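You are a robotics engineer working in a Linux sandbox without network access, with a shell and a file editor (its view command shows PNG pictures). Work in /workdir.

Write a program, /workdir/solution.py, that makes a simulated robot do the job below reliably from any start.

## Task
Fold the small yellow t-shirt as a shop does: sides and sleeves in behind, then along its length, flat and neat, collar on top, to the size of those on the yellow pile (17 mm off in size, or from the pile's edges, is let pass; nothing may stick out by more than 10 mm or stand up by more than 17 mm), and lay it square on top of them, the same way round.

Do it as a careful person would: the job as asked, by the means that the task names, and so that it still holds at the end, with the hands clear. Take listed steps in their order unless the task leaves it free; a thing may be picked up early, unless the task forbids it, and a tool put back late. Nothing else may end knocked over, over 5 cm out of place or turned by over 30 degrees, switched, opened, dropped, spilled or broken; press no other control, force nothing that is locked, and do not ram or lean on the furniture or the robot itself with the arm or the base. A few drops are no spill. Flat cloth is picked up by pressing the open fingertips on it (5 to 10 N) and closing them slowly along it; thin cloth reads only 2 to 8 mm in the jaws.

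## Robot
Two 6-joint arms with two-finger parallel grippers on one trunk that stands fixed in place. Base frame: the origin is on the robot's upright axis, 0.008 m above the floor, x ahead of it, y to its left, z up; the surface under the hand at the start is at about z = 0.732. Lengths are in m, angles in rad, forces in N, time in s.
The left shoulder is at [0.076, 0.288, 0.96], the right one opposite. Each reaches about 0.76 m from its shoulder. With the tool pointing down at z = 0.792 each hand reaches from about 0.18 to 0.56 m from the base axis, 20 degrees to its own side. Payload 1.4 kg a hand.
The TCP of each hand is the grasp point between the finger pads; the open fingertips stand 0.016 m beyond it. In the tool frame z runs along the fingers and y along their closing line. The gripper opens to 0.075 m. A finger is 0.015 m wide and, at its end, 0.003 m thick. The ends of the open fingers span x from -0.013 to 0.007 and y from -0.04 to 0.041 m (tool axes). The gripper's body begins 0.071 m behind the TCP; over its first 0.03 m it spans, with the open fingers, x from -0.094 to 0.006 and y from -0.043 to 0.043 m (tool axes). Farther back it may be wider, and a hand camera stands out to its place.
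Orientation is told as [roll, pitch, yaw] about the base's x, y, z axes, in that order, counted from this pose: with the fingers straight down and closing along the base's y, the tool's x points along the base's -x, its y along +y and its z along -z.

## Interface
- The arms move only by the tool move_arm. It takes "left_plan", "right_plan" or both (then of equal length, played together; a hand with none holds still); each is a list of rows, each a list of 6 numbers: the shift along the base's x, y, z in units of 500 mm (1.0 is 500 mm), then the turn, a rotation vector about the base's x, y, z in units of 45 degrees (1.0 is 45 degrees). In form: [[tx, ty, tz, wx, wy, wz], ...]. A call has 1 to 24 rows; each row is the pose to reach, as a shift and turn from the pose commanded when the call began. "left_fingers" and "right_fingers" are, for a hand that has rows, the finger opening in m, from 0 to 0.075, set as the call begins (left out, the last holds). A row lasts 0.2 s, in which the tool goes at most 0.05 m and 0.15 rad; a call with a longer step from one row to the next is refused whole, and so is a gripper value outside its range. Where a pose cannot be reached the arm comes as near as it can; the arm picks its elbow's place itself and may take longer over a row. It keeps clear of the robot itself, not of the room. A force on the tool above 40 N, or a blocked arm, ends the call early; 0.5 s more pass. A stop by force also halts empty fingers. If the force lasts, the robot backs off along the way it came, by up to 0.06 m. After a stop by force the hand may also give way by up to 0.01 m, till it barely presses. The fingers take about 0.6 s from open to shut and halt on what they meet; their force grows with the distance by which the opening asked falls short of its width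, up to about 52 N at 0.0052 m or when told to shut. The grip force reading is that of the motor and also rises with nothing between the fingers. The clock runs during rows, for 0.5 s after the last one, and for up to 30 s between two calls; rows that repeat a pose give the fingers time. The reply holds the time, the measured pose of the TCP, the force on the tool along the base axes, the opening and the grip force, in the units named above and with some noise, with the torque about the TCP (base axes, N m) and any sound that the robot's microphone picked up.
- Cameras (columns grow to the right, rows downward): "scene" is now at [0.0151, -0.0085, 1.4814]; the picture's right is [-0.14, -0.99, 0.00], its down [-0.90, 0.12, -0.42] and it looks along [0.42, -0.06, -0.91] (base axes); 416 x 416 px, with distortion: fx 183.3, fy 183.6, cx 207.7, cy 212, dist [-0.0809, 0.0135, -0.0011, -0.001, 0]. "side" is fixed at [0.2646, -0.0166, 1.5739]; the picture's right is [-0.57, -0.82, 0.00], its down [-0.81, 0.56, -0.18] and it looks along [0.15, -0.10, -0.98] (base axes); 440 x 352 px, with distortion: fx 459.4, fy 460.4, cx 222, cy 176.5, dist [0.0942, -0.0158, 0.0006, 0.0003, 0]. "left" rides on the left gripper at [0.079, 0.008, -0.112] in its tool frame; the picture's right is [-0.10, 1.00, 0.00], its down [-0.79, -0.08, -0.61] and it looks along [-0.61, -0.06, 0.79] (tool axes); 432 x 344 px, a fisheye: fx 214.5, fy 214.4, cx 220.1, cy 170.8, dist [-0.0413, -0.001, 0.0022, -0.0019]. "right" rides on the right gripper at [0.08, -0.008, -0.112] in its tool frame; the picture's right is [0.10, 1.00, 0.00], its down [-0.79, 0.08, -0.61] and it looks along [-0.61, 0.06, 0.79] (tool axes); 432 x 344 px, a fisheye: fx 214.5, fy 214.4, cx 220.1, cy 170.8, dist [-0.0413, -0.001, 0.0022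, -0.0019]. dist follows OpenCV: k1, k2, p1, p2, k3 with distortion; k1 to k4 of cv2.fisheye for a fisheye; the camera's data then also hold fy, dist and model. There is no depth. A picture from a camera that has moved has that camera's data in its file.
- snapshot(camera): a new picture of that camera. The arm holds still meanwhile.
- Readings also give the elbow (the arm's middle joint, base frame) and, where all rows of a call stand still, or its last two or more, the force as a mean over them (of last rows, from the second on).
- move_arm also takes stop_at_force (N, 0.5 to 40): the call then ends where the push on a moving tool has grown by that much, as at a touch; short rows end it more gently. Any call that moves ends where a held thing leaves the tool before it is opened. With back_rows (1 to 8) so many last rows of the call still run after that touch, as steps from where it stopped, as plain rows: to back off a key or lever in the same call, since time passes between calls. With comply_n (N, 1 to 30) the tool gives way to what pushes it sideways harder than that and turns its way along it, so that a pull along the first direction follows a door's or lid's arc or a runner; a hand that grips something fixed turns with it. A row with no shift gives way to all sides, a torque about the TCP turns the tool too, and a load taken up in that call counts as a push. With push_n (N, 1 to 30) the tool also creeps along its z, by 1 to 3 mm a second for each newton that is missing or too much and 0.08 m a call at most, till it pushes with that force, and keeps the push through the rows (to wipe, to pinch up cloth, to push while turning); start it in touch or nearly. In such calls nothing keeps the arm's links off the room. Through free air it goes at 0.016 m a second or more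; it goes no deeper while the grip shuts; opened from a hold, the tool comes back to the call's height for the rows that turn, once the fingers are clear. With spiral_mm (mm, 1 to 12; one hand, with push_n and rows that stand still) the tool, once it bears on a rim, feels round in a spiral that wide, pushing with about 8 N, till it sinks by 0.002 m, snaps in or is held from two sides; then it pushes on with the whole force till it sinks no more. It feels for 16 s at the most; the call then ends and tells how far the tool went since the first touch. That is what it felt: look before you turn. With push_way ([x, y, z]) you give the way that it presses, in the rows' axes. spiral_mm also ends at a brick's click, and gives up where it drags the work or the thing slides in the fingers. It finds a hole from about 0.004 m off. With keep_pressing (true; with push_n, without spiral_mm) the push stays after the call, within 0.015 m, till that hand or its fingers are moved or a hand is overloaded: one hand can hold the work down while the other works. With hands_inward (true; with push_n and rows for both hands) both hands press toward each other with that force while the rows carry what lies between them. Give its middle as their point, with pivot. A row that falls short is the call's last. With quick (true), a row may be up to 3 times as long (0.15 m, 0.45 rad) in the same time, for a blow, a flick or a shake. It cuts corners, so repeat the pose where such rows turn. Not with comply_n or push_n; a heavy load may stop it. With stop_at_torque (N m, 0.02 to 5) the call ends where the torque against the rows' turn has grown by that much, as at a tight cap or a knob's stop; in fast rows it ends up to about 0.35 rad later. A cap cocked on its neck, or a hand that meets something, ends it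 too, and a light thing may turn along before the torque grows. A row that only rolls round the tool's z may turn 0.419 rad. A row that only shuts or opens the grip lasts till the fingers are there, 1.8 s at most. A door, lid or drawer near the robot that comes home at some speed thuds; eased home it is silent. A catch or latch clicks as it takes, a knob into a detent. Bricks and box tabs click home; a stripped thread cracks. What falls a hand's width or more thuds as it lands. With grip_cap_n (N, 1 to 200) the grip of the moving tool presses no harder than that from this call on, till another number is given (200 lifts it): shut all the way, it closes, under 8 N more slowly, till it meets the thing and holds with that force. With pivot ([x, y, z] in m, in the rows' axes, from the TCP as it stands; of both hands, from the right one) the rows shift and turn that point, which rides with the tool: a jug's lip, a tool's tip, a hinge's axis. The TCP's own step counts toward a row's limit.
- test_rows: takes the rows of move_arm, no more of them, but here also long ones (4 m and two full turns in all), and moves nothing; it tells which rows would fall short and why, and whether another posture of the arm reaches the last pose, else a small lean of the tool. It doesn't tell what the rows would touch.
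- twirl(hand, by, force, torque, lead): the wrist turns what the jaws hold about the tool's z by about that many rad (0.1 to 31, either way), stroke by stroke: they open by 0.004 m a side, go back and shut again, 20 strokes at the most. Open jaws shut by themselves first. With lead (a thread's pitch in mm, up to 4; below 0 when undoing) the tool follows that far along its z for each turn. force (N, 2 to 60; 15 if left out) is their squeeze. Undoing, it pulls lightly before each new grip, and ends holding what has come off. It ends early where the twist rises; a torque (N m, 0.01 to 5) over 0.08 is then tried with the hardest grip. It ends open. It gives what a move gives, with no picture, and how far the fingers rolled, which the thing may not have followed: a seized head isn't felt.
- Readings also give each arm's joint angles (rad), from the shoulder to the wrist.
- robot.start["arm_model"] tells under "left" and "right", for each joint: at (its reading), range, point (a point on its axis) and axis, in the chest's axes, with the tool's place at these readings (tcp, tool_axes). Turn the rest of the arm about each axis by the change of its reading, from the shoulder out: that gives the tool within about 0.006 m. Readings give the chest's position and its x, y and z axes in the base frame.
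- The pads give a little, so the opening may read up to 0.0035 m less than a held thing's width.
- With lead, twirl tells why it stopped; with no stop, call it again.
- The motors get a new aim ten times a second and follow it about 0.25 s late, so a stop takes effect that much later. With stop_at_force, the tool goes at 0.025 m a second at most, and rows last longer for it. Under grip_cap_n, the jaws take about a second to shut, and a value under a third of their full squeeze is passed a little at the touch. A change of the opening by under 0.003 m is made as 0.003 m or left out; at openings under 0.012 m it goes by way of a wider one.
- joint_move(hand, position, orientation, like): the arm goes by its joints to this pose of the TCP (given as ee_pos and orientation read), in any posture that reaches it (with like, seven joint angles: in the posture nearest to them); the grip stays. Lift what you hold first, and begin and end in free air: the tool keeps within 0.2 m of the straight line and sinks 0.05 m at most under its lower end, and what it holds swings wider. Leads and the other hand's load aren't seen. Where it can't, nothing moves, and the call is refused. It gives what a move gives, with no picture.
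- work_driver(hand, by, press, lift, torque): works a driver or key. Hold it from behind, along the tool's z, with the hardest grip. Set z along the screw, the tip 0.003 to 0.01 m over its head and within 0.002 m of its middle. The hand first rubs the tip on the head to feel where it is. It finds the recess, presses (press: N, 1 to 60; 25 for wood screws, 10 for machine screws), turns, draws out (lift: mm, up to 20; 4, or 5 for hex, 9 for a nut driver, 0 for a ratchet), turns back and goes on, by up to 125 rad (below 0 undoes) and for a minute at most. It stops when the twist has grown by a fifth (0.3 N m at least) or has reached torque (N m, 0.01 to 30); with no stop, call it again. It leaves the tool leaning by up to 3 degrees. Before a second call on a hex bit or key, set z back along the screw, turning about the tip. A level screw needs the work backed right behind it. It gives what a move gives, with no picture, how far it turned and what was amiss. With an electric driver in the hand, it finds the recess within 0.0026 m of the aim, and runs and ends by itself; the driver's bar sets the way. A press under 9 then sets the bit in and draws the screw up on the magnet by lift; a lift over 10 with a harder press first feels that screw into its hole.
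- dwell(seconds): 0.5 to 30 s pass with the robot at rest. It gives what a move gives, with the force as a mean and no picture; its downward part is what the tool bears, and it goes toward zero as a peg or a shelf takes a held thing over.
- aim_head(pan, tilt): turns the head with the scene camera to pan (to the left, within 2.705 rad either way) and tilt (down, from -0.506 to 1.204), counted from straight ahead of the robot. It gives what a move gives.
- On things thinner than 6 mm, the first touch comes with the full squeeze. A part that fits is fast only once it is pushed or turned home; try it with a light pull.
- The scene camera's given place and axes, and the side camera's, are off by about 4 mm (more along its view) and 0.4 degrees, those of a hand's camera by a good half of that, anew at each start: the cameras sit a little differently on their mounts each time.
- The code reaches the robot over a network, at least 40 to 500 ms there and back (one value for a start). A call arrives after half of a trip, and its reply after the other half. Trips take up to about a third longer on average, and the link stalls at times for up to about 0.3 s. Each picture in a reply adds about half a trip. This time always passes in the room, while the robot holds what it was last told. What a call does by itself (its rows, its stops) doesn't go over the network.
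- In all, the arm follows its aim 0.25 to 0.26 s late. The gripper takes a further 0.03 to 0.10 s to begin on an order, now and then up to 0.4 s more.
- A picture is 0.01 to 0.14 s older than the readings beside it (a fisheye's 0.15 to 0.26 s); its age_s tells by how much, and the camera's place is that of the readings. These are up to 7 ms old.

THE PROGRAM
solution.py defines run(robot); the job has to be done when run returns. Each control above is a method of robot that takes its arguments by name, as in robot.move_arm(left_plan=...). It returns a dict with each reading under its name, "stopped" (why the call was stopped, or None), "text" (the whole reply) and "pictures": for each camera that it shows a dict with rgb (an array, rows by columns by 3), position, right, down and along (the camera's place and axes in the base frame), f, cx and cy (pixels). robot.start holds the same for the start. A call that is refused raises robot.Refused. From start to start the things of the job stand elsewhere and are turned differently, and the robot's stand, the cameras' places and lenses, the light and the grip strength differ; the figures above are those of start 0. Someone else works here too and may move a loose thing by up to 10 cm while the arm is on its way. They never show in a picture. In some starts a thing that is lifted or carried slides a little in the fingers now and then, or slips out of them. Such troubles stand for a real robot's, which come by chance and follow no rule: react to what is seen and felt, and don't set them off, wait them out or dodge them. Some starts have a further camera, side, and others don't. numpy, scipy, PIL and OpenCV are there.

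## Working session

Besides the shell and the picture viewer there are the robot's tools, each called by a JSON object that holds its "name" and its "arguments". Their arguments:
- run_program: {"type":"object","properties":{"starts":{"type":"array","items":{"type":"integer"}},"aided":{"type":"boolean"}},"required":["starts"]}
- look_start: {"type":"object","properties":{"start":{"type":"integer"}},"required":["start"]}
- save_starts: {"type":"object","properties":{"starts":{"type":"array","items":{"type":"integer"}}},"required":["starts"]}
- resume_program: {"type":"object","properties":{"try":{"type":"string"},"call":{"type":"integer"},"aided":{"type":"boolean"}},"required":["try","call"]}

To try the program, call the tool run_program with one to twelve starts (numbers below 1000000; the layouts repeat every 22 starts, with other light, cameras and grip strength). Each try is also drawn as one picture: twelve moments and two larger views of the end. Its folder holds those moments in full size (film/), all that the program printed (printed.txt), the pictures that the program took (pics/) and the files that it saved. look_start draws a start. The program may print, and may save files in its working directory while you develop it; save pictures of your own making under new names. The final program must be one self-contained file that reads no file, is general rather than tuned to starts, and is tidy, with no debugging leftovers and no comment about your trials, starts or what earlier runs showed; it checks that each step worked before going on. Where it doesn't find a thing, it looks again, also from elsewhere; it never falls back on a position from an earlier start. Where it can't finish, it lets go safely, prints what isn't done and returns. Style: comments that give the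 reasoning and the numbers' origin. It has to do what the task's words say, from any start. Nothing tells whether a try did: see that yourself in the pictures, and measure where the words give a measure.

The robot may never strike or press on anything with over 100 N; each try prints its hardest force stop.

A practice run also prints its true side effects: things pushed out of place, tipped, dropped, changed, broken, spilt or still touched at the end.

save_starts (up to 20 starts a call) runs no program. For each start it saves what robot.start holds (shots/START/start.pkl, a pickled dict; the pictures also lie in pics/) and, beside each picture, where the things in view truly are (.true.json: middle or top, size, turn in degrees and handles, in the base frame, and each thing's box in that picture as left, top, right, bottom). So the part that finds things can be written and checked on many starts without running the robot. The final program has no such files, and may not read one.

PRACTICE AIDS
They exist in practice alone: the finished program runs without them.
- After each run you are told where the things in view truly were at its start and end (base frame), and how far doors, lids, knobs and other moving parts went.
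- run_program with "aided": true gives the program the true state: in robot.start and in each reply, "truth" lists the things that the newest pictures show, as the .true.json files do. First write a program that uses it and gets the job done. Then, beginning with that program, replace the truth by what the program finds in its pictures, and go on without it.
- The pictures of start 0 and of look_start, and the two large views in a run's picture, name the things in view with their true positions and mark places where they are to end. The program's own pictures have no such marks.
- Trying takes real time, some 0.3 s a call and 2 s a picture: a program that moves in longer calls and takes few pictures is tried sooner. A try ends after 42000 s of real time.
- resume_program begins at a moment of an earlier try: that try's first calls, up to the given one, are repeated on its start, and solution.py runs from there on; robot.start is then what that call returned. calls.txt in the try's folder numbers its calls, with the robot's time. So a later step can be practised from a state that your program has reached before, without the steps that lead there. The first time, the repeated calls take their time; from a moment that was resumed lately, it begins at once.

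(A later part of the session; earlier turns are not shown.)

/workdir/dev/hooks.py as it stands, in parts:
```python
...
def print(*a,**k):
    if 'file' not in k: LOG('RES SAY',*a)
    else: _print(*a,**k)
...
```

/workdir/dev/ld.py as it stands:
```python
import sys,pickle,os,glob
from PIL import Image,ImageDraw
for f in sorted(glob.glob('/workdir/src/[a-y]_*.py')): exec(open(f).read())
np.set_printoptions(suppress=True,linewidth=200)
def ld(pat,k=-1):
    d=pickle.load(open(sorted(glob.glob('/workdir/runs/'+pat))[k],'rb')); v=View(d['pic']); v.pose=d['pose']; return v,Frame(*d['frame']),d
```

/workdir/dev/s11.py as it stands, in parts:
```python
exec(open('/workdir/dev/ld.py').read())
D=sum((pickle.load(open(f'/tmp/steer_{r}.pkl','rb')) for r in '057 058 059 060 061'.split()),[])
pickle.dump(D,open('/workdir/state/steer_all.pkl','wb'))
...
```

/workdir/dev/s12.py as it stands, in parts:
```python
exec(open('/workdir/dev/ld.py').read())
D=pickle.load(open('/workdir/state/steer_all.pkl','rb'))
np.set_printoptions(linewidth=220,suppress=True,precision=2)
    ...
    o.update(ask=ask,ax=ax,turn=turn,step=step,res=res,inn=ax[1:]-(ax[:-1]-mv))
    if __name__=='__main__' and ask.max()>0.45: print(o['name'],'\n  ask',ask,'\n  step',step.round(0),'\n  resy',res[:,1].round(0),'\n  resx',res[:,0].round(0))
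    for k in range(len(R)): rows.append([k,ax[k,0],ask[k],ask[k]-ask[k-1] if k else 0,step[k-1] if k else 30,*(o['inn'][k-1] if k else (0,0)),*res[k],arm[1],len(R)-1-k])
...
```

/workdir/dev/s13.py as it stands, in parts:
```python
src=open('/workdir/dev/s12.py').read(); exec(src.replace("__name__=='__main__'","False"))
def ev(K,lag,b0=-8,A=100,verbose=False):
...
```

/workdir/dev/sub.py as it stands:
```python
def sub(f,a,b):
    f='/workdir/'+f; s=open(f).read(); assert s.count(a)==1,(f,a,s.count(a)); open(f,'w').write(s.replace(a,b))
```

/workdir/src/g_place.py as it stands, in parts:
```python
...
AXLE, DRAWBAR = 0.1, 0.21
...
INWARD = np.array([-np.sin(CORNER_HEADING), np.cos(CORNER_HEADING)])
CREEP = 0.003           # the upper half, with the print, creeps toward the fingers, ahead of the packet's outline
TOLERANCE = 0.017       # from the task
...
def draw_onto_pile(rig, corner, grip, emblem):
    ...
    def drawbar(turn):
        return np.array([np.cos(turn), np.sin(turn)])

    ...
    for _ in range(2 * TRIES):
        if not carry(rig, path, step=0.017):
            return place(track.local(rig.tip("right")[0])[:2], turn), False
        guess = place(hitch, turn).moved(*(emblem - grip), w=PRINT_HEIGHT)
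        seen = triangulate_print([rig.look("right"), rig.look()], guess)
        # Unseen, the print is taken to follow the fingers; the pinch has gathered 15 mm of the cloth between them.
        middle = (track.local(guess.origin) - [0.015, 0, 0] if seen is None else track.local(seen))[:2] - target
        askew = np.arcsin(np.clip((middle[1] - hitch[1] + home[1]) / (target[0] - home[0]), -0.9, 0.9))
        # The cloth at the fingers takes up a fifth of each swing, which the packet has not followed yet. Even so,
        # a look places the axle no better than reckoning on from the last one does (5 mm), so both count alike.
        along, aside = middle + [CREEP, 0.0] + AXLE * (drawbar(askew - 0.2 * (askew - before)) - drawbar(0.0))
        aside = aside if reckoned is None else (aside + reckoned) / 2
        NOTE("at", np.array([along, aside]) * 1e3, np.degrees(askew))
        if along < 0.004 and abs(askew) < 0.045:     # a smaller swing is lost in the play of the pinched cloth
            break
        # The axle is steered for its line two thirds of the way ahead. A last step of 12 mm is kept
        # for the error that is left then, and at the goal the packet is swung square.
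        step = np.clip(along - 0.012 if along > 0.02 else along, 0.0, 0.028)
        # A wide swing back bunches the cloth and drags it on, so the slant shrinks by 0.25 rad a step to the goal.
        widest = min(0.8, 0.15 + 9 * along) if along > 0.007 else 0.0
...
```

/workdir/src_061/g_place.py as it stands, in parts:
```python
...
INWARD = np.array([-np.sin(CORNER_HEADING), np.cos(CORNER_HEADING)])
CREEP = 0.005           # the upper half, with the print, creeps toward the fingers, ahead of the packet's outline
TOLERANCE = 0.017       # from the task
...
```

{"name": "run_program", "arguments": {"starts": [840401,260471,104924,354289,681054,457786,978209,523947,257684,743495,280721,243885]}}

```text
start 840401: the program ran to its end; ended at 400 s after 213 calls; force stops 0; side effects: none; picture: runs/062_start840401/film.png
truly, at the start (base frame, m): small yellow t-shirt middle [0.501, 0.154, 0.735], its own corners (two of the hem, then the upper outer ends) [[0.296, -0.044, 0.734], [0.248, 0.285, 0.735], [0.578, 0.42, 0.735], [0.651, -0.079, 0.735]], the middle of its top edge [0.702, 0.183, 0.734], 100% lying open; folded yellow t-shirt middle [0.5, -0.231, 0.764], turned -101.0 degrees; folded yellow t-shirt middle [0.508, -0.226, 0.742], turned -104.0 degrees
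truly, at the end (base frame, m): small yellow t-shirt middle [0.493, -0.23, 0.786], its own corners (two of the hem, then the upper outer ends) [[0.573, -0.24, 0.782], [0.562, -0.252, 0.782], [0.501, -0.223, 0.781], [0.543, -0.289, 0.791]], the middle of its top edge [0.608, -0.252, 0.776], 27% lying open
The shirt measures 178 x 221 mm, those of the pile 181 x 218 mm; its edges are within 4 mm of theirs.
Done.

start 260471: the program ran to its end; ended at 317 s after 199 calls; force stops 0; side effects: none; picture: runs/062_start260471/film.png
truly, at the start (base frame, m): small yellow t-shirt middle [0.483, -0.062, 0.737], its own corners (two of the hem, then the upper outer ends) [[0.211, -0.15, 0.736], [0.313, 0.167, 0.736], [0.669, 0.144, 0.737], [0.515, -0.337, 0.737]], the middle of its top edge [0.676, -0.124, 0.736], 100% lying open; folded yellow t-shirt middle [0.396, -0.555, 0.765], turned -128.0 degrees; folded yellow t-shirt middle [0.405, -0.553, 0.744], turned -131.0 degrees
truly, at the end (base frame, m): small yellow t-shirt middle [0.388, -0.55, 0.788], its own corners (two of the hem, then the upper outer ends) [[0.475, -0.605, 0.783], [0.406, -0.647, 0.781], [0.414, -0.54, 0.786], [0.398, -0.601, 0.791]], the middle of its top edge [0.474, -0.612, 0.784], 27% lying open; folded yellow t-shirt middle [0.396, -0.555, 0.765], turned -128.0 degrees; folded yellow t-shirt middle [0.405, -0.553, 0.744], turned -131.0 degrees
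The shirt measures 188 x 219 mm, those of the pile 181 x 218 mm; its edges are within 7 mm of theirs.
Done.

start 104924: the program ran to its end; ended at 361 s after 209 calls; force stops 0; side effects: none; picture: runs/062_start104924/film.png
truly, at the start (base frame, m): small yellow t-shirt middle [0.57, 0.146, 0.741], its own corners (two of the hem, then the upper outer ends) [[0.367, -0.055, 0.741], [0.315, 0.274, 0.741], [0.643, 0.413, 0.742], [0.722, -0.085, 0.742]], the middle of its top edge [0.77, 0.178, 0.741], 100% lying open
truly, at the end (base frame, m): small yellow t-shirt middle [0.565, -0.313, 0.792], its own corners (two of the hem, then the upper outer ends) [[0.645, -0.263, 0.789], [0.652, -0.335, 0.785], [0.56, -0.322, 0.786], [0.616, -0.329, 0.798]], the middle of its top edge [0.67, -0.264, 0.782], 29% lying open
The shirt measures 188 x 219 mm, those of the pile 181 x 218 mm; its edges are within 6 mm of theirs.
Done.

start 354289: the program ran to its end; ended at 384 s after 218 calls; force stops 0; side effects: none; picture: runs/062_start354289/film.png
truly, at the start (base frame, m): small yellow t-shirt middle [0.501, 0.154, 0.749], its own corners (two of the hem, then the upper outer ends) [[0.296, -0.044, 0.748], [0.248, 0.285, 0.748], [0.578, 0.42, 0.749], [0.651, -0.079, 0.749]], the middle of its top edge [0.702, 0.183, 0.748], 100% lying open; folded yellow t-shirt middle [0.5, -0.231, 0.777], turned -101.0 degrees; folded yellow t-shirt middle [0.508, -0.226, 0.756], turned -104.0 degrees
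truly, at the end (base frame, m): small yellow t-shirt middle [0.5, -0.228, 0.8], its own corners (two of the hem, then the upper outer ends) [[0.594, -0.234, 0.796], [0.567, -0.271, 0.793], [0.533, -0.19, 0.797], [0.541, -0.27, 0.805]], the middle of its top edge [0.61, -0.249, 0.79], 28% lying open
The shirt measures 180 x 219 mm, those of the pile 181 x 218 mm; its edges are within 8 mm of theirs.
Done.

start 681054: the program ran to its end; ended at 391 s after 199 calls; force stops 0; side effects: none; picture: runs/062_start681054/film.png
truly, at the start (base frame, m): small yellow t-shirt middle [0.489, -0.038, 0.746], its own corners (two of the hem, then the upper outer ends) [[0.285, -0.237, 0.746], [0.235, 0.092, 0.746], [0.564, 0.229, 0.747], [0.641, -0.27, 0.747]], the middle of its top edge [0.689, -0.007, 0.745], 100% lying open; folded yellow t-shirt middle [0.349, -0.512, 0.775], turned -117.0 degrees; folded yellow t-shirt middle [0.358, -0.51, 0.754], turned -119.0 degrees
truly, at the end (base frame, m): small yellow t-shirt middle [0.353, -0.513, 0.798], its own corners (two of the hem, then the upper outer ends) [[0.444, -0.501, 0.791], [0.412, -0.582, 0.792], [0.361, -0.511, 0.79], [0.38, -0.577, 0.801]], the middle of its top edge [0.452, -0.563, 0.785], 27% lying open; folded yellow t-shirt middle [0.349, -0.512, 0.775], turned -117.0 degrees; folded yellow t-shirt middle [0.358, -0.51, 0.754], turned -119.0 degrees
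The shirt measures 179 x 220 mm, those of the pile 181 x 218 mm; its edges are within 11 mm of theirs.
Done.

start 457786: the program ran to its end; ended at 384 s after 202 calls; force stops 0; side effects: none; picture: runs/062_start457786/film.png
truly, at the start (base frame, m): small yellow t-shirt middle [0.538, 0.174, 0.736], its own corners (two of the hem, then the upper outer ends) [[0.399, -0.075, 0.736], [0.258, 0.227, 0.736], [0.535, 0.451, 0.737], [0.749, -0.006, 0.737]], the middle of its top edge [0.722, 0.26, 0.736], 100% lying open; folded yellow t-shirt middle [0.432, -0.294, 0.765], turned -81.0 degrees; folded yellow t-shirt middle [0.441, -0.29, 0.744], turned -83.0 degrees
truly, at the end (base frame, m): small yellow t-shirt middle [0.428, -0.293, 0.788], its own corners (two of the hem, then the upper outer ends) [[0.492, -0.229, 0.781], [0.513, -0.315, 0.781], [0.45, -0.251, 0.788], [0.496, -0.309, 0.793]], the middle of its top edge [0.538, -0.28, 0.777], 28% lying open
The shirt measures 183 x 216 mm, those of the pile 181 x 218 mm; its edges are within 7 mm of theirs.
Done.

start 978209: the program ran to its end; ended at 340 s after 204 calls; force stops 0; side effects: none; picture: runs/062_start978209/film.png
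truly, at the start (base frame, m): small yellow t-shirt middle [0.501, 0.154, 0.746], its own corners (two of the hem, then the upper outer ends) [[0.296, -0.044, 0.746], [0.248, 0.285, 0.746], [0.578, 0.42, 0.747], [0.651, -0.079, 0.747]], the middle of its top edge [0.702, 0.183, 0.746], 100% lying open; folded yellow t-shirt middle [0.5, -0.231, 0.775], turned -101.0 degrees; folded yellow t-shirt middle [0.508, -0.226, 0.754], turned -104.0 degrees
truly, at the end (base frame, m): small yellow t-shirt middle [0.493, -0.229, 0.798], its own corners (two of the hem, then the upper outer ends) [[0.577, -0.229, 0.791], [0.566, -0.272, 0.791], [0.519, -0.194, 0.798], [0.538, -0.254, 0.799]], the middle of its top edge [0.607, -0.248, 0.788], 28% lying open
The shirt measures 181 x 219 mm, those of the pile 181 x 218 mm; its edges are within 5 mm of theirs.
Done.

start 523947: the program ran to its end; ended at 360 s after 204 calls; force stops 0; side effects: none; picture: runs/062_start523947/film.png
truly, at the start (base frame, m): small yellow t-shirt middle [0.464, 0.092, 0.737], its own corners (two of the hem, then the upper outer ends) [[0.219, -0.055, 0.736], [0.247, 0.277, 0.737], [0.6, 0.333, 0.737], [0.557, -0.17, 0.737]], the middle of its top edge [0.666, 0.074, 0.736], 100% lying open; folded yellow t-shirt middle [0.488, -0.368, 0.766], turned -89.0 degrees; folded yellow t-shirt middle [0.498, -0.367, 0.744], turned -91.0 degrees
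truly, at the end (base frame, m): small yellow t-shirt middle [0.487, -0.366, 0.788], its own corners (two of the hem, then the upper outer ends) [[0.566, -0.33, 0.783], [0.555, -0.411, 0.781], [0.482, -0.359, 0.781], [0.536, -0.409, 0.792]], the middle of its top edge [0.604, -0.376, 0.776], 29% lying open
The shirt measures 182 x 219 mm, those of the pile 181 x 218 mm; its edges are within 11 mm of theirs.
Done.

start 257684: the program ran to its end; ended at 345 s after 191 calls; force stops 0; side effects: none; picture: runs/062_start257684/film.png
truly, at the start (base frame, m): small yellow t-shirt middle [0.461, 0.221, 0.744], its own corners (two of the hem, then the upper outer ends) [[0.242, 0.037, 0.743], [0.217, 0.369, 0.744], [0.555, 0.482, 0.744], [0.594, -0.022, 0.744]], the middle of its top edge [0.662, 0.237, 0.743], 100% lying open; folded yellow t-shirt middle [0.497, -0.31, 0.773], turned -80.0 degrees; folded yellow t-shirt middle [0.506, -0.305, 0.751], turned -83.0 degrees
truly, at the end (base frame, m): small yellow t-shirt middle [0.49, -0.308, 0.795], its own corners (two of the hem, then the upper outer ends) [[0.573, -0.258, 0.79], [0.57, -0.338, 0.787], [0.491, -0.305, 0.788], [0.534, -0.34, 0.799]], the middle of its top edge [0.601, -0.289, 0.785], 27% lying open
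The shirt measures 178 x 217 mm, those of the pile 181 x 218 mm; its edges are within 3 mm of theirs.
Done.

start 743495: the program ran to its end; ended at 288 s after 179 calls; force stops 0; side effects: none; picture: runs/062_start743495/film.png
truly, at the start (base frame, m): small yellow t-shirt middle [0.449, -0.039, 0.733], its own corners (two of the hem, then the upper outer ends) [[0.208, -0.193, 0.733], [0.226, 0.139, 0.733], [0.576, 0.207, 0.734], [0.55, -0.297, 0.734]], the middle of its top edge [0.651, -0.05, 0.733], 100% lying open; folded yellow t-shirt middle [0.436, -0.504, 0.762], turned -74.0 degrees; folded yellow t-shirt middle [0.446, -0.493, 0.741], turned -77.0 degrees
truly, at the end (base frame, m): small yellow t-shirt middle [0.429, -0.508, 0.785], its own corners (two of the hem, then the upper outer ends) [[0.509, -0.469, 0.78], [0.516, -0.517, 0.778], [0.432, -0.502, 0.778], [0.483, -0.516, 0.794]], the middle of its top edge [0.535, -0.477, 0.774], 28% lying open; folded yellow t-shirt middle [0.436, -0.504, 0.762], turned -74.0 degrees; folded yellow t-shirt middle [0.446, -0.493, 0.741], turned -77.0 degrees
The shirt measures 188 x 215 mm, those of the pile 181 x 218 mm; its edges are within 10 mm of theirs.
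Done.

start 280721: the program ran to its end; ended at 362 s after 215 calls; force stops 0; side effects: none; picture: runs/062_start280721/film.png
truly, at the start (base frame, m): small yellow t-shirt middle [0.501, 0.154, 0.735], its own corners (two of the hem, then the upper outer ends) [[0.296, -0.044, 0.735], [0.248, 0.285, 0.735], [0.578, 0.42, 0.736], [0.651, -0.079, 0.736]], the middle of its top edge [0.702, 0.183, 0.735], 100% lying open; folded yellow t-shirt middle [0.5, -0.231, 0.764], turned -101.0 degrees; folded yellow t-shirt middle [0.508, -0.226, 0.743], turned -104.0 degrees
truly, at the end (base frame, m): small yellow t-shirt middle [0.491, -0.226, 0.787], its own corners (two of the hem, then the upper outer ends) [[0.583, -0.229, 0.783], [0.553, -0.269, 0.779], [0.513, -0.196, 0.784], [0.527, -0.285, 0.795]], the middle of its top edge [0.606, -0.245, 0.776], 27% lying open
The shirt measures 178 x 220 mm, those of the pile 181 x 218 mm; its edges are within 4 mm of theirs.
Done.

start 243885: the program ran to its end; ended at 314 s after 196 calls; force stops 0; side effects: none; picture: runs/062_start243885/film.png
truly, at the start (base frame, m): small yellow t-shirt middle [0.507, -0.111, 0.75], its own corners (two of the hem, then the upper outer ends) [[0.248, -0.232, 0.749], [0.31, 0.096, 0.75], [0.667, 0.115, 0.75], [0.572, -0.381, 0.75]], the middle of its top edge [0.706, -0.149, 0.749], 100% lying open; folded yellow t-shirt middle [0.356, -0.585, 0.779], turned -126.0 degrees; folded yellow t-shirt middle [0.365, -0.582, 0.757], turned -129.0 degrees
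truly, at the end (base frame, m): small yellow t-shirt middle [0.354, -0.589, 0.801], its own corners (two of the hem, then the upper outer ends) [[0.429, -0.622, 0.796], [0.379, -0.672, 0.794], [0.363, -0.587, 0.794], [0.369, -0.642, 0.803]], the middle of its top edge [0.453, -0.655, 0.784], 29% lying open; folded yellow t-shirt middle [0.356, -0.585, 0.779], turned -126.0 degrees; folded yellow t-shirt middle [0.365, -0.582, 0.757], turned -129.0 degrees
The shirt measures 189 x 220 mm, those of the pile 181 x 218 mm; its edges are within 12 mm of theirs.
Done.
```

```bash
cd /workdir && cp -r src src_062 && cp solution.py solution_062.py && python3 dev/clean.py 062 | grep -v '^packet'; python3 dev/steer.py 062
```

```text
104924 pile [ 576 -310  781] -69.5 | du   5 dv  -1 yaw  0.6 | size 219 x 178/197 (before 224 x 183/204 slant 0.36 emb [-6  4]) emb [-10  -2] off 6
243885 pile [ 358 -585  790] -126.1 | du   8 dv  -5 yaw  1.8 | size 220 x 184/193 (before 232 x 186/197 slant 0.38 emb [-3  3]) emb [-1  2] off 12
257684 pile [ 499 -309  781] -79.9 | du   1 dv   1 yaw -0.6 | size 217 x 166/189 (before 217 x 172/191 slant 0.43 emb [-4  4]) emb [-7  0] off 3
260471 pile [ 397 -553  774] -128.2 | du   3 dv  -1 yaw  1.4 | size 219 x 176/200 (before 222 x 181/202 slant 0.49 emb [-15   5]) emb [-17   2] off 7
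280721 pile [ 504 -228  775] -100.8 | du  -0 dv   2 yaw -0.3 | size 220 x 170/187 (before 224 x 174/188 slant 0.43 emb [-2  1]) emb [-6 -2] off 4
354289 pile [ 504 -231  786] -101.0 | du   6 dv   2 yaw  0.8 | size 219 x 166/194 (before 222 x 163/202 slant 0.38 emb [-1  6]) emb [-8 -1] off 8
457786 pile [ 431 -294  774] -80.7 | du   3 dv  -1 yaw  2.2 | size 216 x 174/192 (before 219 x 170/194 slant 0.50 emb [-7 -3]) emb [-7 -5] off 7
523947 pile [ 490 -368  773] -88.5 | du   5 dv  -0 yaw -3.4 | size 219 x 176/188 (before 228 x 180/188 slant 0.44 emb [ 0 -4]) emb [-1 -7] off 11
681054 pile [ 353 -512  786] -116.6 | du   9 dv  -1 yaw -1.0 | size 220 x 168/190 (before 222 x 170/189 slant 0.41 emb [-5  3]) emb [-6  0] off 11
743495 pile [ 435 -506  769] -74.0 | du  -1 dv  -4 yaw  1.5 | size 215 x 176/201 (before 218 x 177/193 slant 0.45 emb [-5 -1]) emb [-7 -4] off 10
840401 pile [ 502 -230  772] -100.8 | du   2 dv  -2 yaw -0.2 | size 221 x 170/187 (before 223 x 169/188 slant 0.43 emb [1 3]) emb [-6 -1] off 4
978209 pile [ 503 -228  786] -100.7 | du   2 dv  -0 yaw  1.2 | size 219 x 170/191 (before 219 x 174/187 slant 0.40 emb [-1  1]) emb [-7 -3] off 5
062_start104924  96:-31/ -0  72:-50/-14  48:-55/-23  17:-34/-14  -2:-18/ -6  -5: -3/ -1 | emb  -4  -6  0.8 out   3  -4  0.6 y0 -0.3
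062_start243885  95:-34/  6  74:-71/-17  51:-82/-32  20:-59/-28   1:-17/-14 | emb   3 -12  0.1 out   3  -9  1.8 y0 -0.7
062_start257684  91:-36/  8  78:-85/-29  51:-85/-38  19:-46/-22  -0:-22/-10  -6:  3/  1 | emb  -4  -1 -3.8 out   1   0 -0.6 y0 -3.3
062_start260471  90:-41/  1  69:-74/-25  43:-75/-31  18:-42/-18   1:-29/-14  -5: -5/ -3 | emb  -2  -4 -0.5 out   1  -2  1.4 y0 -3.5
062_start280721  86:-42/ 18  82:-108/-26  60:-111/-38  28:-98/-39   4:-61/-24  -7:  0/  4 | emb  -5   1 -2.1 out   1   2 -0.3 y0 1.4
062_start354289  88:-37/ 17  90:-106/-27  66:-113/-43  33:-95/-44  11:-35/-17   1:-28/-13  -7: -2/ -1 | emb  -4  -3 -1.6 out   6  -2  0.8 y0 3.3
062_start457786 103:-34/ -6  76:-37/-15  48:-38/-21  17:-11/ -9  -2: -1/ -5 | emb   0  -4 -4.8 out   2  -3  2.2 y0 -6.0
062_start523947  97:-31/  8  80:-78/-23  53:-85/-35  24:-60/-31   6:-10/-10  -3:  3/ -4 | emb   1  -5 -6.3 out   4  -4 -3.4 y0 -4.5
062_start681054 100:-31/ -2  75:-46/-17  47:-49/-24  14:-22/-14  -1: -3/ -6 | emb   3  -8 -2.3 out   6  -6 -1.0 y0 -0.7
062_start743495 100:-38/-13  73:-12/ -0  47:-31/-11  18:-27/-10  -2:-20/ -9  -5:  2/ -2 | emb  -6  -3 -0.3 out  -3  -2  1.5 y0 -2.7
062_start840401  90:-35/ 14  85:-98/-30  56:-96/-37  24:-80/-35   0:-37/-17  -8:  1/  2 | emb  -7  -2 -1.3 out   1  -3 -0.2 y0 -0.1
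062_start978209  91:-37/ 18  91:-105/-27  66:-115/-43  32:-98/-40   2:-55/-23 -10:  0/  3 | emb  -6  -2 -0.7 out   2  -2  1.2 y0 -0.7
```

View /tmp/a.png

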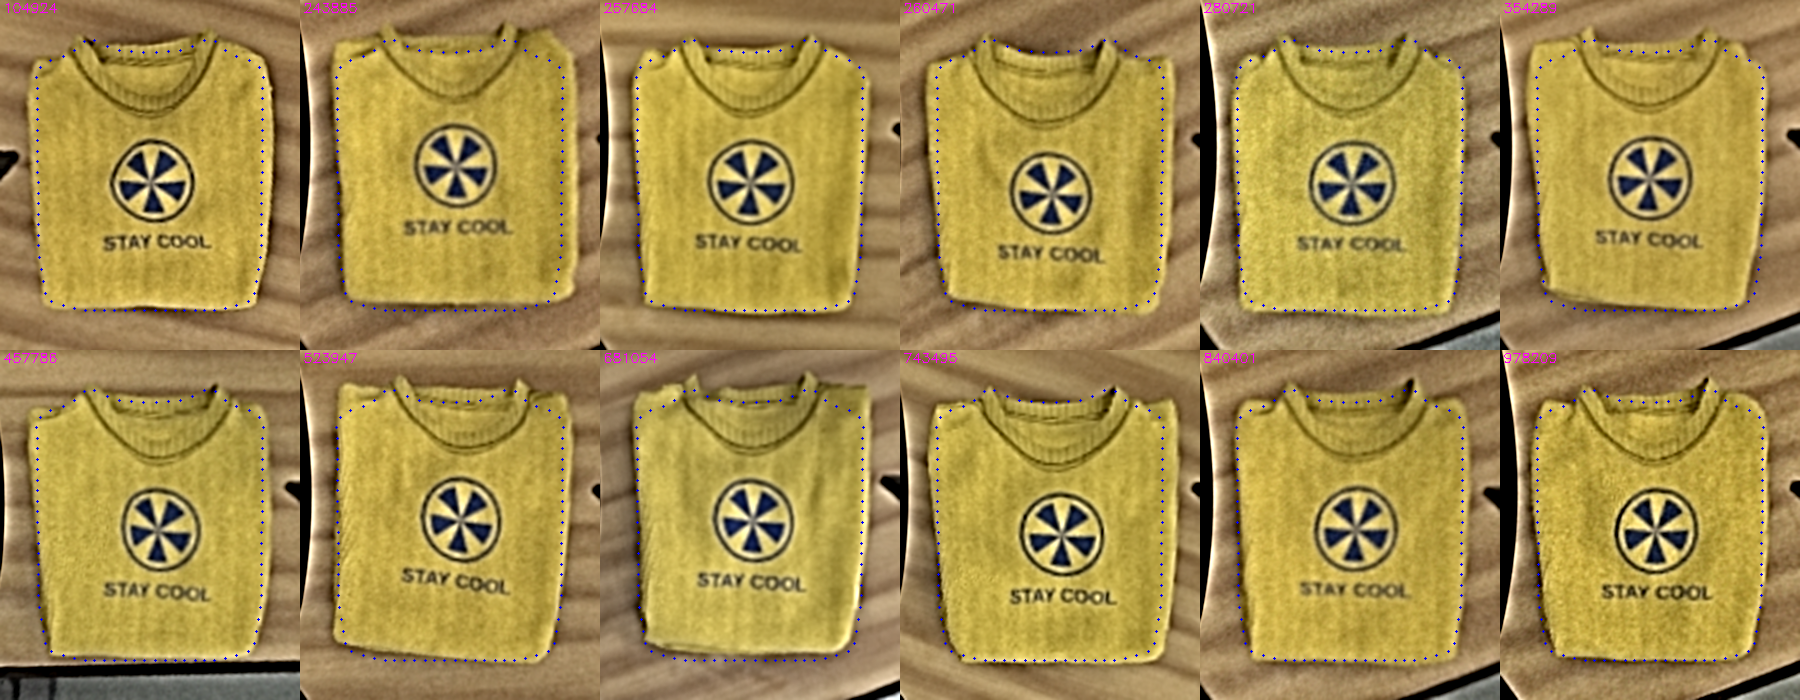

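```bash
cd /workdir && cp /tmp/steer.pkl /tmp/steer_062.pkl && cat > dev/s14.py <<'EOF'
exec(open('/workdir/dev/ld.py').read())
D=sum((pickle.load(open(f'/tmp/steer_{r}.pkl','rb')) for r in '057 058 059 060 061 062'.split()),[])
pickle.dump(D,open('/workdir/state/steer_all.pkl','wb'))
src=open('/workdir/dev/s12.py').read(); exec(src.replace("__name__=='__main__'","False"))
def ev(D,a,b,K=0.5):
    out=[]
    for o in D:
        R=o['rows']; ask=o['ask']; y=R[:,5]+100*np.sin(a*ask+b*np.append(0,ask[:-1]))
        mv=o['step']*np.sin(o['turn']); rest=np.append(np.cumsum(mv[::-1])[::-1],0); est=y[0]
        for k in range(len(R)):
            if k: est-=mv[k-1]; est+=K*(y[k]-est)
            out.append([k,o['ax'][k,0],o['fin'][4]-(est-rest[k])])
    X=np.array(out); s=''
    for m in (X[:,0]==0,(X[:,0]>0)&(X[:,1]>60),(X[:,1]<=60)&(X[:,1]>30),(X[:,1]<=30)&(X[:,1]>7)):
        s+='  %5.1f±%.1f (%2.0f)'%(X[m,2].mean(),X[m,2].std(),abs(X[m,2]).max())
    return s
for a,b in ((.8,.2),(.8,.1),(.75,.15),(.7,.2),(.7,.15),(.8,0),(.75,.1)): print(a,b,ev(D,a,b),' |',ev(D[-12:],a,b))
print(np.mean([o['fin'] for o in D[-12:]],0),np.std([o['fin'] for o in D[-12:]],0))
EOF
python3 dev/s14.py
```

```text
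0.8 0.2    -3.5±5.6 (14)   -3.0±4.7 (13)   -2.0±5.3 (17)   -2.4±4.0 (14)  |    -3.6±3.9 ( 9)   -4.1±3.2 (11)   -3.6±2.8 (11)   -4.3±2.5 (10)
0.8 0.1    -3.5±5.6 (14)   -1.4±4.8 (12)    0.5±5.8 (22)   -0.2±4.1 (18)  |    -3.6±3.9 ( 9)   -2.5±3.3 (10)   -0.8±2.7 ( 8)   -0.8±2.2 ( 6)
0.75 0.15    -2.0±5.6 (15)   -0.7±4.9 (13)    0.6±5.7 (21)   -0.4±4.0 (17)  |    -1.8±3.9 ( 7)   -1.5±3.3 ( 9)   -0.3±2.7 ( 8)   -1.0±2.1 ( 7)
0.7 0.2    -0.5±5.7 (17)    0.1±5.0 (15)    0.8±5.7 (19)   -0.6±4.0 (16)  |    -0.0±4.0 ( 8)   -0.4±3.4 ( 7)    0.3±2.8 ( 7)   -1.3±2.1 ( 7)
0.7 0.15    -0.5±5.7 (17)    0.9±5.1 (15)    2.1±6.0 (22)    0.4±4.2 (18)  |    -0.0±4.0 ( 8)    0.4±3.5 ( 7)    1.7±2.9 ( 6)    0.5±2.2 ( 5)
0.8 0    -3.5±5.6 (14)    0.2±5.0 (14)    3.0±6.4 (26)    2.0±4.7 (24)  |    -3.6±3.9 ( 9)   -0.9±3.4 ( 8)    2.1±2.9 ( 7)    2.8±2.6 ( 6)
0.75 0.1    -2.0±5.6 (15)    0.1±5.0 (14)    1.9±6.0 (23)    0.7±4.2 (20)  |    -1.8±3.9 ( 7)   -0.7±3.4 ( 8)    1.2±2.8 ( 6)    0.7±2.2 ( 5)
[-2.49 -4.1  -1.91  2.13 -3.01  0.33] [3.42 3.37 2.02 2.35 2.69 1.49]
```

```bash
cd /workdir && python3 - <<'EOF'
exec(open('dev/sub.py').read())
f='src/g_place.py'
sub(f,"""        # The cloth at the fingers takes up a fifth of each swing, which the packet has not followed yet. Even so,
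        # a look places the axle no better than reckoning on from the last one does (5 mm), so both count alike.
        along, aside = middle + [CREEP, 0.0] + AXLE * (drawbar(askew - 0.2 * (askew - before)) - drawbar(0.0))
""","""        # The cloth bends at the fingers: the packet follows a swing by 70 percent, and by 20 more in the next step.
        along, aside = middle + [CREEP, 0.0] + AXLE * (drawbar(0.7 * askew + 0.2 * before) - drawbar(0.0))
        # A look places the axle no better than reckoning on from the last one does (5 mm), so both count alike.
""")
sub(f,"CREEP = 0.003 ","CREEP = 0.005 ")
EOF
dev/final.sh
cat > dev/new.py <<'EOF'
import os,sys,random
used={int(d.split('start')[1]) for d in os.listdir('/workdir/runs') if 'start' in d and d.split('start')[1].isdigit()}
S=[22*random.randrange(500,45000)+int(l) for l in sys.argv[1:]]; print(S,any(s in used for s in S))
EOF
python3 dev/new.py 2 3 4 7 8 9 11 12 14 16 18 19; python3 dev/new.py 21 0 1 5 6 10 13 15 17 20 1 9
```

```text
 1513 10393 78306 solution.py
[735660, 596731, 805732, 599331, 622586, 744313, 428989, 754304, 231872, 475238, 985904, 422243] False
[316601, 447106, 664357, 214461, 393696, 430748, 231013, 605213, 319611, 18654, 337151, 182411] False
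```

{"name": "run_program", "arguments": {"starts": [735660,596731,805732,599331,622586,744313,428989,754304,231872,475238,985904,422243]}}

```text
start 735660: the program ran to its end; ended at 300 s after 189 calls; force stops 0; side effects: none; picture: runs/063_start735660/film.png
truly, at the start (base frame, m): small yellow t-shirt middle [0.496, 0.045, 0.751], its own corners (two of the hem, then the upper outer ends) [[0.252, -0.105, 0.751], [0.276, 0.227, 0.751], [0.628, 0.288, 0.752], [0.592, -0.215, 0.752]], the middle of its top edge [0.698, 0.03, 0.751], 100% lying open; folded yellow t-shirt middle [0.414, -0.427, 0.78], turned -99.0 degrees; folded yellow t-shirt middle [0.424, -0.427, 0.759], turned -101.0 degrees
truly, at the end (base frame, m): small yellow t-shirt middle [0.411, -0.429, 0.803], its own corners (two of the hem, then the upper outer ends) [[0.496, -0.417, 0.797], [0.477, -0.487, 0.796], [0.424, -0.414, 0.798], [0.453, -0.47, 0.805]], the middle of its top edge [0.525, -0.439, 0.793], 27% lying open; folded yellow t-shirt middle [0.414, -0.427, 0.78], turned -99.0 degrees; folded yellow t-shirt middle [0.424, -0.427, 0.759], turned -101.0 degrees
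The shirt measures 181 x 220 mm, those of the pile 181 x 218 mm; its edges are within 7 mm of theirs.
Done.

start 596731: the program ran to its end; ended at 316 s after 191 calls; force stops 0; side effects: none; picture: runs/063_start596731/film.png
truly, at the start (base frame, m): small yellow t-shirt middle [0.476, 0.031, 0.742], its own corners (two of the hem, then the upper outer ends) [[0.241, -0.131, 0.741], [0.247, 0.202, 0.742], [0.595, 0.281, 0.742], [0.586, -0.223, 0.742]], the middle of its top edge [0.678, 0.028, 0.741], 100% lying open; folded yellow t-shirt middle [0.375, -0.425, 0.771], turned -81.0 degrees; folded yellow t-shirt middle [0.386, -0.413, 0.749], turned -83.0 degrees
truly, at the end (base frame, m): small yellow t-shirt middle [0.367, -0.426, 0.793], its own corners (two of the hem, then the upper outer ends) [[0.456, -0.401, 0.788], [0.455, -0.462, 0.786], [0.399, -0.374, 0.79], [0.42, -0.462, 0.802]], the middle of its top edge [0.474, -0.404, 0.783], 27% lying open; folded yellow t-shirt middle [0.375, -0.425, 0.771], turned -81.0 degrees; folded yellow t-shirt middle [0.386, -0.413, 0.749], turned -83.0 degrees
The shirt measures 181 x 215 mm, those of the pile 181 x 218 mm; its edges are within 2 mm of theirs.
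Done.

start 805732: the program ran to its end; ended at 255 s after 178 calls; force stops 0; side effects: none; picture: runs/063_start805732/film.png
truly, at the start (base frame, m): small yellow t-shirt middle [0.431, -0.02, 0.734], its own corners (two of the hem, then the upper outer ends) [[0.196, -0.182, 0.733], [0.203, 0.151, 0.734], [0.55, 0.229, 0.734], [0.54, -0.275, 0.734]], the middle of its top edge [0.634, -0.025, 0.733], 100% lying open; folded yellow t-shirt middle [0.369, -0.49, 0.763], turned -87.0 degrees; folded yellow t-shirt middle [0.381, -0.483, 0.741], turned -90.0 degrees
truly, at the end (base frame, m): small yellow t-shirt middle [0.358, -0.497, 0.785], its own corners (two of the hem, then the upper outer ends) [[0.435, -0.446, 0.779], [0.431, -0.546, 0.779], [0.381, -0.462, 0.779], [0.41, -0.531, 0.789]], the middle of its top edge [0.475, -0.493, 0.775], 29% lying open; folded yellow t-shirt middle [0.369, -0.491, 0.763], turned -87.0 degrees; folded yellow t-shirt middle [0.381, -0.483, 0.741], turned -90.0 degrees
The upper half came out too long; laying it over again.
The shirt measures 192 x 220 mm, those of the pile 181 x 218 mm; its edges are within 16 mm of theirs.
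Done.

start 599331: the program ran to its end; ended at 362 s after 193 calls; force stops 0; side effects: none; picture: runs/063_start599331/film.png
truly, at the start (base frame, m): small yellow t-shirt middle [0.46, 0.137, 0.745], its own corners (two of the hem, then the upper outer ends) [[0.234, -0.038, 0.745], [0.221, 0.295, 0.745], [0.564, 0.394, 0.746], [0.584, -0.11, 0.746]], the middle of its top edge [0.662, 0.145, 0.745], 100% lying open; folded yellow t-shirt middle [0.431, -0.325, 0.774], turned -55.0 degrees; folded yellow t-shirt middle [0.437, -0.315, 0.753], turned -57.0 degrees
truly, at the end (base frame, m): small yellow t-shirt middle [0.426, -0.329, 0.796], its own corners (two of the hem, then the upper outer ends) [[0.488, -0.27, 0.794], [0.511, -0.323, 0.79], [0.421, -0.32, 0.789], [0.491, -0.322, 0.803]], the middle of its top edge [0.524, -0.259, 0.786], 29% lying open
The shirt measures 187 x 227 mm, those of the pile 181 x 218 mm; its edges are within 10 mm of theirs.
Done.

start 622586: the program ran to its end; ended at 344 s after 182 calls; force stops 0; side effects: none; picture: runs/063_start622586/film.png
truly, at the start (base frame, m): small yellow t-shirt middle [0.475, 0.03, 0.752], its own corners (two of the hem, then the upper outer ends) [[0.229, -0.115, 0.752], [0.26, 0.217, 0.752], [0.612, 0.27, 0.753], [0.566, -0.232, 0.753]], the middle of its top edge [0.677, 0.011, 0.751], 100% lying open; folded yellow t-shirt middle [0.346, -0.423, 0.781], turned -86.0 degrees; folded yellow t-shirt middle [0.358, -0.412, 0.76], turned -88.0 degrees
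truly, at the end (base frame, m): small yellow t-shirt middle [0.339, -0.427, 0.803], its own corners (two of the hem, then the upper outer ends) [[0.424, -0.421, 0.799], [0.413, -0.462, 0.796], [0.345, -0.413, 0.799], [0.395, -0.462, 0.81]], the middle of its top edge [0.453, -0.42, 0.793], 27% lying open; folded yellow t-shirt middle [0.346, -0.423, 0.781], turned -86.0 degrees; folded yellow t-shirt middle [0.358, -0.412, 0.76], turned -88.0 degrees
The shirt measures 183 x 219 mm, those of the pile 181 x 218 mm; its edges are within 10 mm of theirs.
Done.

start 744313: the program ran to its end; ended at 250 s after 170 calls; force stops 0; side effects: none; picture: runs/063_start744313/film.png
truly, at the start (base frame, m): small yellow t-shirt middle [0.408, 0.053, 0.735], its own corners (two of the hem, then the upper outer ends) [[0.171, -0.105, 0.735], [0.183, 0.227, 0.735], [0.532, 0.301, 0.736], [0.513, -0.204, 0.736]], the middle of its top edge [0.611, 0.045, 0.735], 100% lying open; folded yellow t-shirt middle [0.388, -0.402, 0.764], turned -98.0 degrees; folded yellow t-shirt middle [0.398, -0.404, 0.743], turned -101.0 degrees
truly, at the end (base frame, m): small yellow t-shirt middle [0.376, -0.401, 0.787], its own corners (two of the hem, then the upper outer ends) [[0.466, -0.39, 0.782], [0.445, -0.456, 0.779], [0.385, -0.387, 0.78], [0.402, -0.423, 0.786]], the middle of its top edge [0.493, -0.422, 0.776], 29% lying open; folded yellow t-shirt middle [0.388, -0.402, 0.764], turned -98.0 degrees; folded yellow t-shirt middle [0.398, -0.404, 0.743], turned -101.0 degrees
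The shirt measures 192 x 225 mm, those of the pile 181 x 218 mm; its edges are within 10 mm of theirs.
Done.

start 428989: the program ran to its end; ended at 317 s after 168 calls; force stops 0; side effects: none; picture: runs/063_start428989/film.png
truly, at the start (base frame, m): small yellow t-shirt middle [0.441, -0.026, 0.745], its own corners (two of the hem, then the upper outer ends) [[0.208, -0.191, 0.745], [0.211, 0.142, 0.745], [0.558, 0.225, 0.746], [0.554, -0.279, 0.746]], the middle of its top edge [0.644, -0.028, 0.745], 100% lying open; folded yellow t-shirt middle [0.302, -0.443, 0.774], turned -85.0 degrees; folded yellow t-shirt middle [0.314, -0.433, 0.753], turned -88.0 degrees
truly, at the end (base frame, m): small yellow t-shirt middle [0.298, -0.447, 0.797], its own corners (two of the hem, then the upper outer ends) [[0.382, -0.426, 0.792], [0.371, -0.494, 0.79], [0.309, -0.42, 0.793], [0.352, -0.479, 0.801]], the middle of its top edge [0.411, -0.432, 0.786], 28% lying open; folded yellow t-shirt middle [0.302, -0.443, 0.774], turned -85.0 degrees; folded yellow t-shirt middle [0.314, -0.433, 0.753], turned -88.0 degrees
The shirt measures 186 x 217 mm, those of the pile 181 x 218 mm; its edges are within 8 mm of theirs.
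Done.

start 754304: the program ran to its end; ended at 326 s after 192 calls; force stops 0; side effects: none; picture: runs/063_start754304/film.png
truly, at the start (base frame, m): small yellow t-shirt middle [0.52, -0.101, 0.742], its own corners (two of the hem, then the upper outer ends) [[0.285, -0.263, 0.742], [0.292, 0.07, 0.742], [0.64, 0.149, 0.743], [0.629, -0.355, 0.743]], the middle of its top edge [0.723, -0.105, 0.742], 100% lying open; folded yellow t-shirt middle [0.384, -0.537, 0.771], turned -82.0 degrees; folded yellow t-shirt middle [0.394, -0.53, 0.75], turned -85.0 degrees
truly, at the end (base frame, m): small yellow t-shirt middle [0.374, -0.541, 0.794], its own corners (two of the hem, then the upper outer ends) [[0.452, -0.484, 0.787], [0.457, -0.579, 0.786], [0.368, -0.551, 0.787], [0.419, -0.579, 0.803]], the middle of its top edge [0.483, -0.521, 0.784], 27% lying open; folded yellow t-shirt middle [0.384, -0.537, 0.771], turned -82.0 degrees; folded yellow t-shirt middle [0.394, -0.53, 0.75], turned -85.0 degrees
The shirt measures 182 x 214 mm, those of the pile 181 x 218 mm; its edges are within 6 mm of theirs.
Done.

start 231872: the program ran to its end; ended at 345 s after 207 calls; force stops 0; side effects: none; picture: runs/063_start231872/film.png
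truly, at the start (base frame, m): small yellow t-shirt middle [0.523, -0.033, 0.743], its own corners (two of the hem, then the upper outer ends) [[0.318, -0.232, 0.742], [0.269, 0.098, 0.743], [0.599, 0.233, 0.744], [0.673, -0.266, 0.743]], the middle of its top edge [0.723, -0.003, 0.742], 100% lying open; folded yellow t-shirt middle [0.543, -0.463, 0.772], turned -81.0 degrees; folded yellow t-shirt middle [0.554, -0.451, 0.751], turned -84.0 degrees
truly, at the end (base frame, m): small yellow t-shirt middle [0.531, -0.469, 0.794], its own corners (two of the hem, then the upper outer ends) [[0.597, -0.416, 0.789], [0.61, -0.482, 0.788], [0.562, -0.419, 0.792], [0.582, -0.487, 0.794]], the middle of its top edge [0.648, -0.448, 0.784], 29% lying open
The shirt measures 184 x 225 mm, those of the pile 181 x 218 mm; its edges are within 10 mm of theirs.
Done.

start 475238: the program ran to its end; ended at 302 s after 172 calls; force stops 0; side effects: none; picture: runs/063_start475238/film.png
truly, at the start (base frame, m): small yellow t-shirt middle [0.437, 0.082, 0.738], its own corners (two of the hem, then the upper outer ends) [[0.175, -0.031, 0.738], [0.246, 0.295, 0.738], [0.603, 0.304, 0.739], [0.495, -0.189, 0.739]], the middle of its top edge [0.635, 0.039, 0.738], 100% lying open; folded yellow t-shirt middle [0.365, -0.341, 0.767], turned -96.0 degrees; folded yellow t-shirt middle [0.375, -0.345, 0.746], turned -99.0 degrees
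truly, at the end (base frame, m): small yellow t-shirt middle [0.358, -0.341, 0.79], its own corners (two of the hem, then the upper outer ends) [[0.436, -0.287, 0.783], [0.432, -0.387, 0.783], [0.402, -0.305, 0.789], [0.417, -0.376, 0.794]], the middle of its top edge [0.47, -0.363, 0.779], 28% lying open; folded yellow t-shirt middle [0.365, -0.341, 0.767], turned -96.0 degrees; folded yellow t-shirt middle [0.375, -0.345, 0.746], turned -99.0 degrees
The shirt measures 183 x 221 mm, those of the pile 181 x 218 mm; its edges are within 5 mm of theirs.
Done.

start 985904: the program ran to its end; ended at 286 s after 188 calls; force stops 0; side effects: none; picture: runs/063_start985904/film.png
truly, at the start (base frame, m): small yellow t-shirt middle [0.495, 0.086, 0.737], its own corners (two of the hem, then the upper outer ends) [[0.294, -0.116, 0.736], [0.239, 0.212, 0.737], [0.566, 0.354, 0.738], [0.65, -0.144, 0.737]], the middle of its top edge [0.695, 0.12, 0.736], 100% lying open; folded yellow t-shirt middle [0.407, -0.403, 0.766], turned -73.0 degrees; folded yellow t-shirt middle [0.417, -0.391, 0.744], turned -75.0 degrees
truly, at the end (base frame, m): small yellow t-shirt middle [0.4, -0.409, 0.788], its own corners (two of the hem, then the upper outer ends) [[0.46, -0.336, 0.781], [0.48, -0.441, 0.782], [0.401, -0.395, 0.781], [0.452, -0.437, 0.794]], the middle of its top edge [0.509, -0.373, 0.778], 27% lying open; folded yellow t-shirt middle [0.407, -0.403, 0.766], turned -73.0 degrees
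The shirt measures 184 x 214 mm, those of the pile 181 x 218 mm; its edges are within 7 mm of theirs.
Done.

start 422243: the program ran to its end; ended at 305 s after 186 calls; force stops 0; side effects: none; picture: runs/063_start422243/film.png
truly, at the start (base frame, m): small yellow t-shirt middle [0.449, -0.004, 0.739], its own corners (two of the hem, then the upper outer ends) [[0.207, -0.155, 0.739], [0.229, 0.178, 0.739], [0.58, 0.24, 0.74], [0.546, -0.263, 0.74]], the middle of its top edge [0.651, -0.017, 0.739], 100% lying open; folded yellow t-shirt middle [0.341, -0.481, 0.768], turned -123.0 degrees; folded yellow t-shirt middle [0.351, -0.478, 0.747], turned -126.0 degrees
truly, at the end (base frame, m): small yellow t-shirt middle [0.339, -0.481, 0.791], its own corners (two of the hem, then the upper outer ends) [[0.426, -0.494, 0.783], [0.37, -0.571, 0.785], [0.365, -0.461, 0.79], [0.364, -0.539, 0.797]], the middle of its top edge [0.439, -0.536, 0.782], 28% lying open; folded yellow t-shirt middle [0.341, -0.482, 0.768], turned -123.0 degrees; folded yellow t-shirt middle [0.351, -0.478, 0.747], turned -126.0 degrees
The shirt measures 182 x 219 mm, those of the pile 181 x 218 mm; its edges are within 11 mm of theirs.
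Done.
```

```bash
cd /workdir && cp -r src src_063 && cp solution.py solution_063.py && python3 dev/clean.py 063 | grep -v '^packet'; python3 dev/steer.py 063; cp /tmp/steer.pkl /tmp/steer_063.pkl
```

```text
231872 the folded shirt does not show its front
422243 pile [ 344 -479  778] -123.0 | du   7 dv   1 yaw  2.4 | size 219 x 171/193 (before 221 x 170/202 slant 0.38 emb [-5  5]) emb [-7  0] off 11
428989 pile [ 302 -444  782] -84.7 | du   4 dv  -5 yaw  0.7 | size 217 x 177/195 (before 221 x 172/190 slant 0.49 emb [-3  1]) emb [-4  0] off 8
475238 pile [ 368 -340  773] -95.9 | du   3 dv  -2 yaw  0.2 | size 221 x 173/192 (before 218 x 171/192 slant 0.49 emb [-5 -2]) emb [-8 -5] off 5
596731 pile [ 375 -426  779] -80.5 | du   0 dv  -1 yaw -0.0 | size 215 x 169/192 (before 219 x 172/186 slant 0.49 emb [-9  3]) emb [-10   1] off 2
599331 pile [ 431 -326  783] -54.6 | du   5 dv   1 yaw  0.6 | size 227 x 177/197 (before 230 x 178/207 slant 0.43 emb [-5  6]) emb [-7  1] off 10
622586 pile [ 346 -422  790] -85.5 | du   2 dv  -5 yaw -2.4 | size 219 x 173/193 (before 222 x 172/188 slant 0.48 emb [-3  0]) emb [-6 -2] off 10
735660 pile [ 418 -425  789] -98.5 | du   5 dv  -3 yaw  0.3 | size 220 x 175/187 (before 222 x 170/180 slant 0.46 emb [-4  2]) emb [-5  1] off 7
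744313 pile [ 390 -399  772] -98.0 | du   1 dv  -2 yaw  1.5 | size 225 x 179/204 (before 222 x 179/192 slant 0.48 emb [-5 -2]) emb [-8 -4] off 10
754304 pile [ 385 -540  781] -82.1 | du  -2 dv  -3 yaw  1.1 | size 214 x 175/189 (before 219 x 174/190 slant 0.45 emb [-7  5]) emb [-8  1] off 6
805732 pile [ 369 -492  770] -86.8 | du   1 dv  -9 yaw -0.9 | size 220 x 186/197 (before 224 x 182/192 slant 0.47 emb [-3 -2]) emb [-6 -2] off 16
985904 pile [ 408 -406  777] -72.6 | du  -0 dv  -4 yaw -1.0 | size 214 x 179/189 (before 222 x 174/186 slant 0.46 emb [-3  2]) emb [-4 -2] off 7
/workdir/runs/063_start231872 Trouble('the folded shirt does not show its front')
063_start422243  95:-34/ -0  70:-49/-15  42:-51/-23  11:-23/-12  -2: -8/ -6 | emb   1  -7  1.0 out   6  -4  2.4 y0 0.7
063_start428989 101:-41/-12  70:-10/ -0  43:-26/-11  14: -9/ -4  -3: -7/ -5 | emb  -2  -6  0.0 out  -0  -6  0.7 y0 -4.1
063_start475238  97:-41/-14  69: -7/  4  41:-35/-13  13:-16/ -6  -4:-15/ -7  -8: -0/ -1 | emb  -3  -4 -4.6 out   1  -3  0.2 y0 -9.1
063_start596731  97:-41/-11  68:-14/ -0  40:-33/-13  12:-14/ -5  -3:-12/ -4  -6: -0/ -0 | emb  -3  -2 -0.3 out  -0  -1 -0.0 y0 0.3
063_start599331 100:-35/ -0  75:-44/-11  48:-50/-20  18:-30/-14   9: -9/ -7  -3: -2/ -4 | emb  -1  -6 -3.0 out   4  -3  0.6 y0 -1.7
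063_start622586  98:-37/ -2  72:-43/-13  44:-50/-23  13:-21/-11  -4: -8/ -5  -7:  3/ -1 | emb  -5  -4 -3.2 out  -2  -5 -2.4 y0 -3.9
063_start735660 103:-39/ -5  73:-31/ -6  45:-44/-16  17:-24/ -8   7:-15/ -5  -2:-13/ -4 | emb   1  -6 -1.0 out   2  -6  0.3 y0 -3.4
063_start744313 100:-40/ -4  75:-35/ -6  47:-48/-18  16:-30/-12  -4:-16/ -7  -7:  1/ -1 | emb  -5  -2 -1.3 out  -1  -2  1.5 y0 -6.0
063_start754304 101:-38/ -5  73:-34/ -8  47:-45/-18  19:-28/-12   9:-14/ -7  -5:-13/ -6  -7:  2/ -1 | emb  -7  -3 -1.6 out  -4  -1  1.1 y0 -1.2
063_start805732 106:-37/ -7  77:-22/ -4  49:-33/-14  21:-15/-10   7: -1/ -4  -5:  7/ -0  -7: -6/ -3 | emb  -8  -5 -5.8 out  -6  -7 -0.9 y0 -6.0
063_start985904 102:-37/-10  71:-10/ -4  43:-21/-14  14:  9/ -1  -5: 10/ -1  -8: -5/ -4 | emb  -6  -5 -2.5 out  -3  -3 -1.0 y0 -1.8
```

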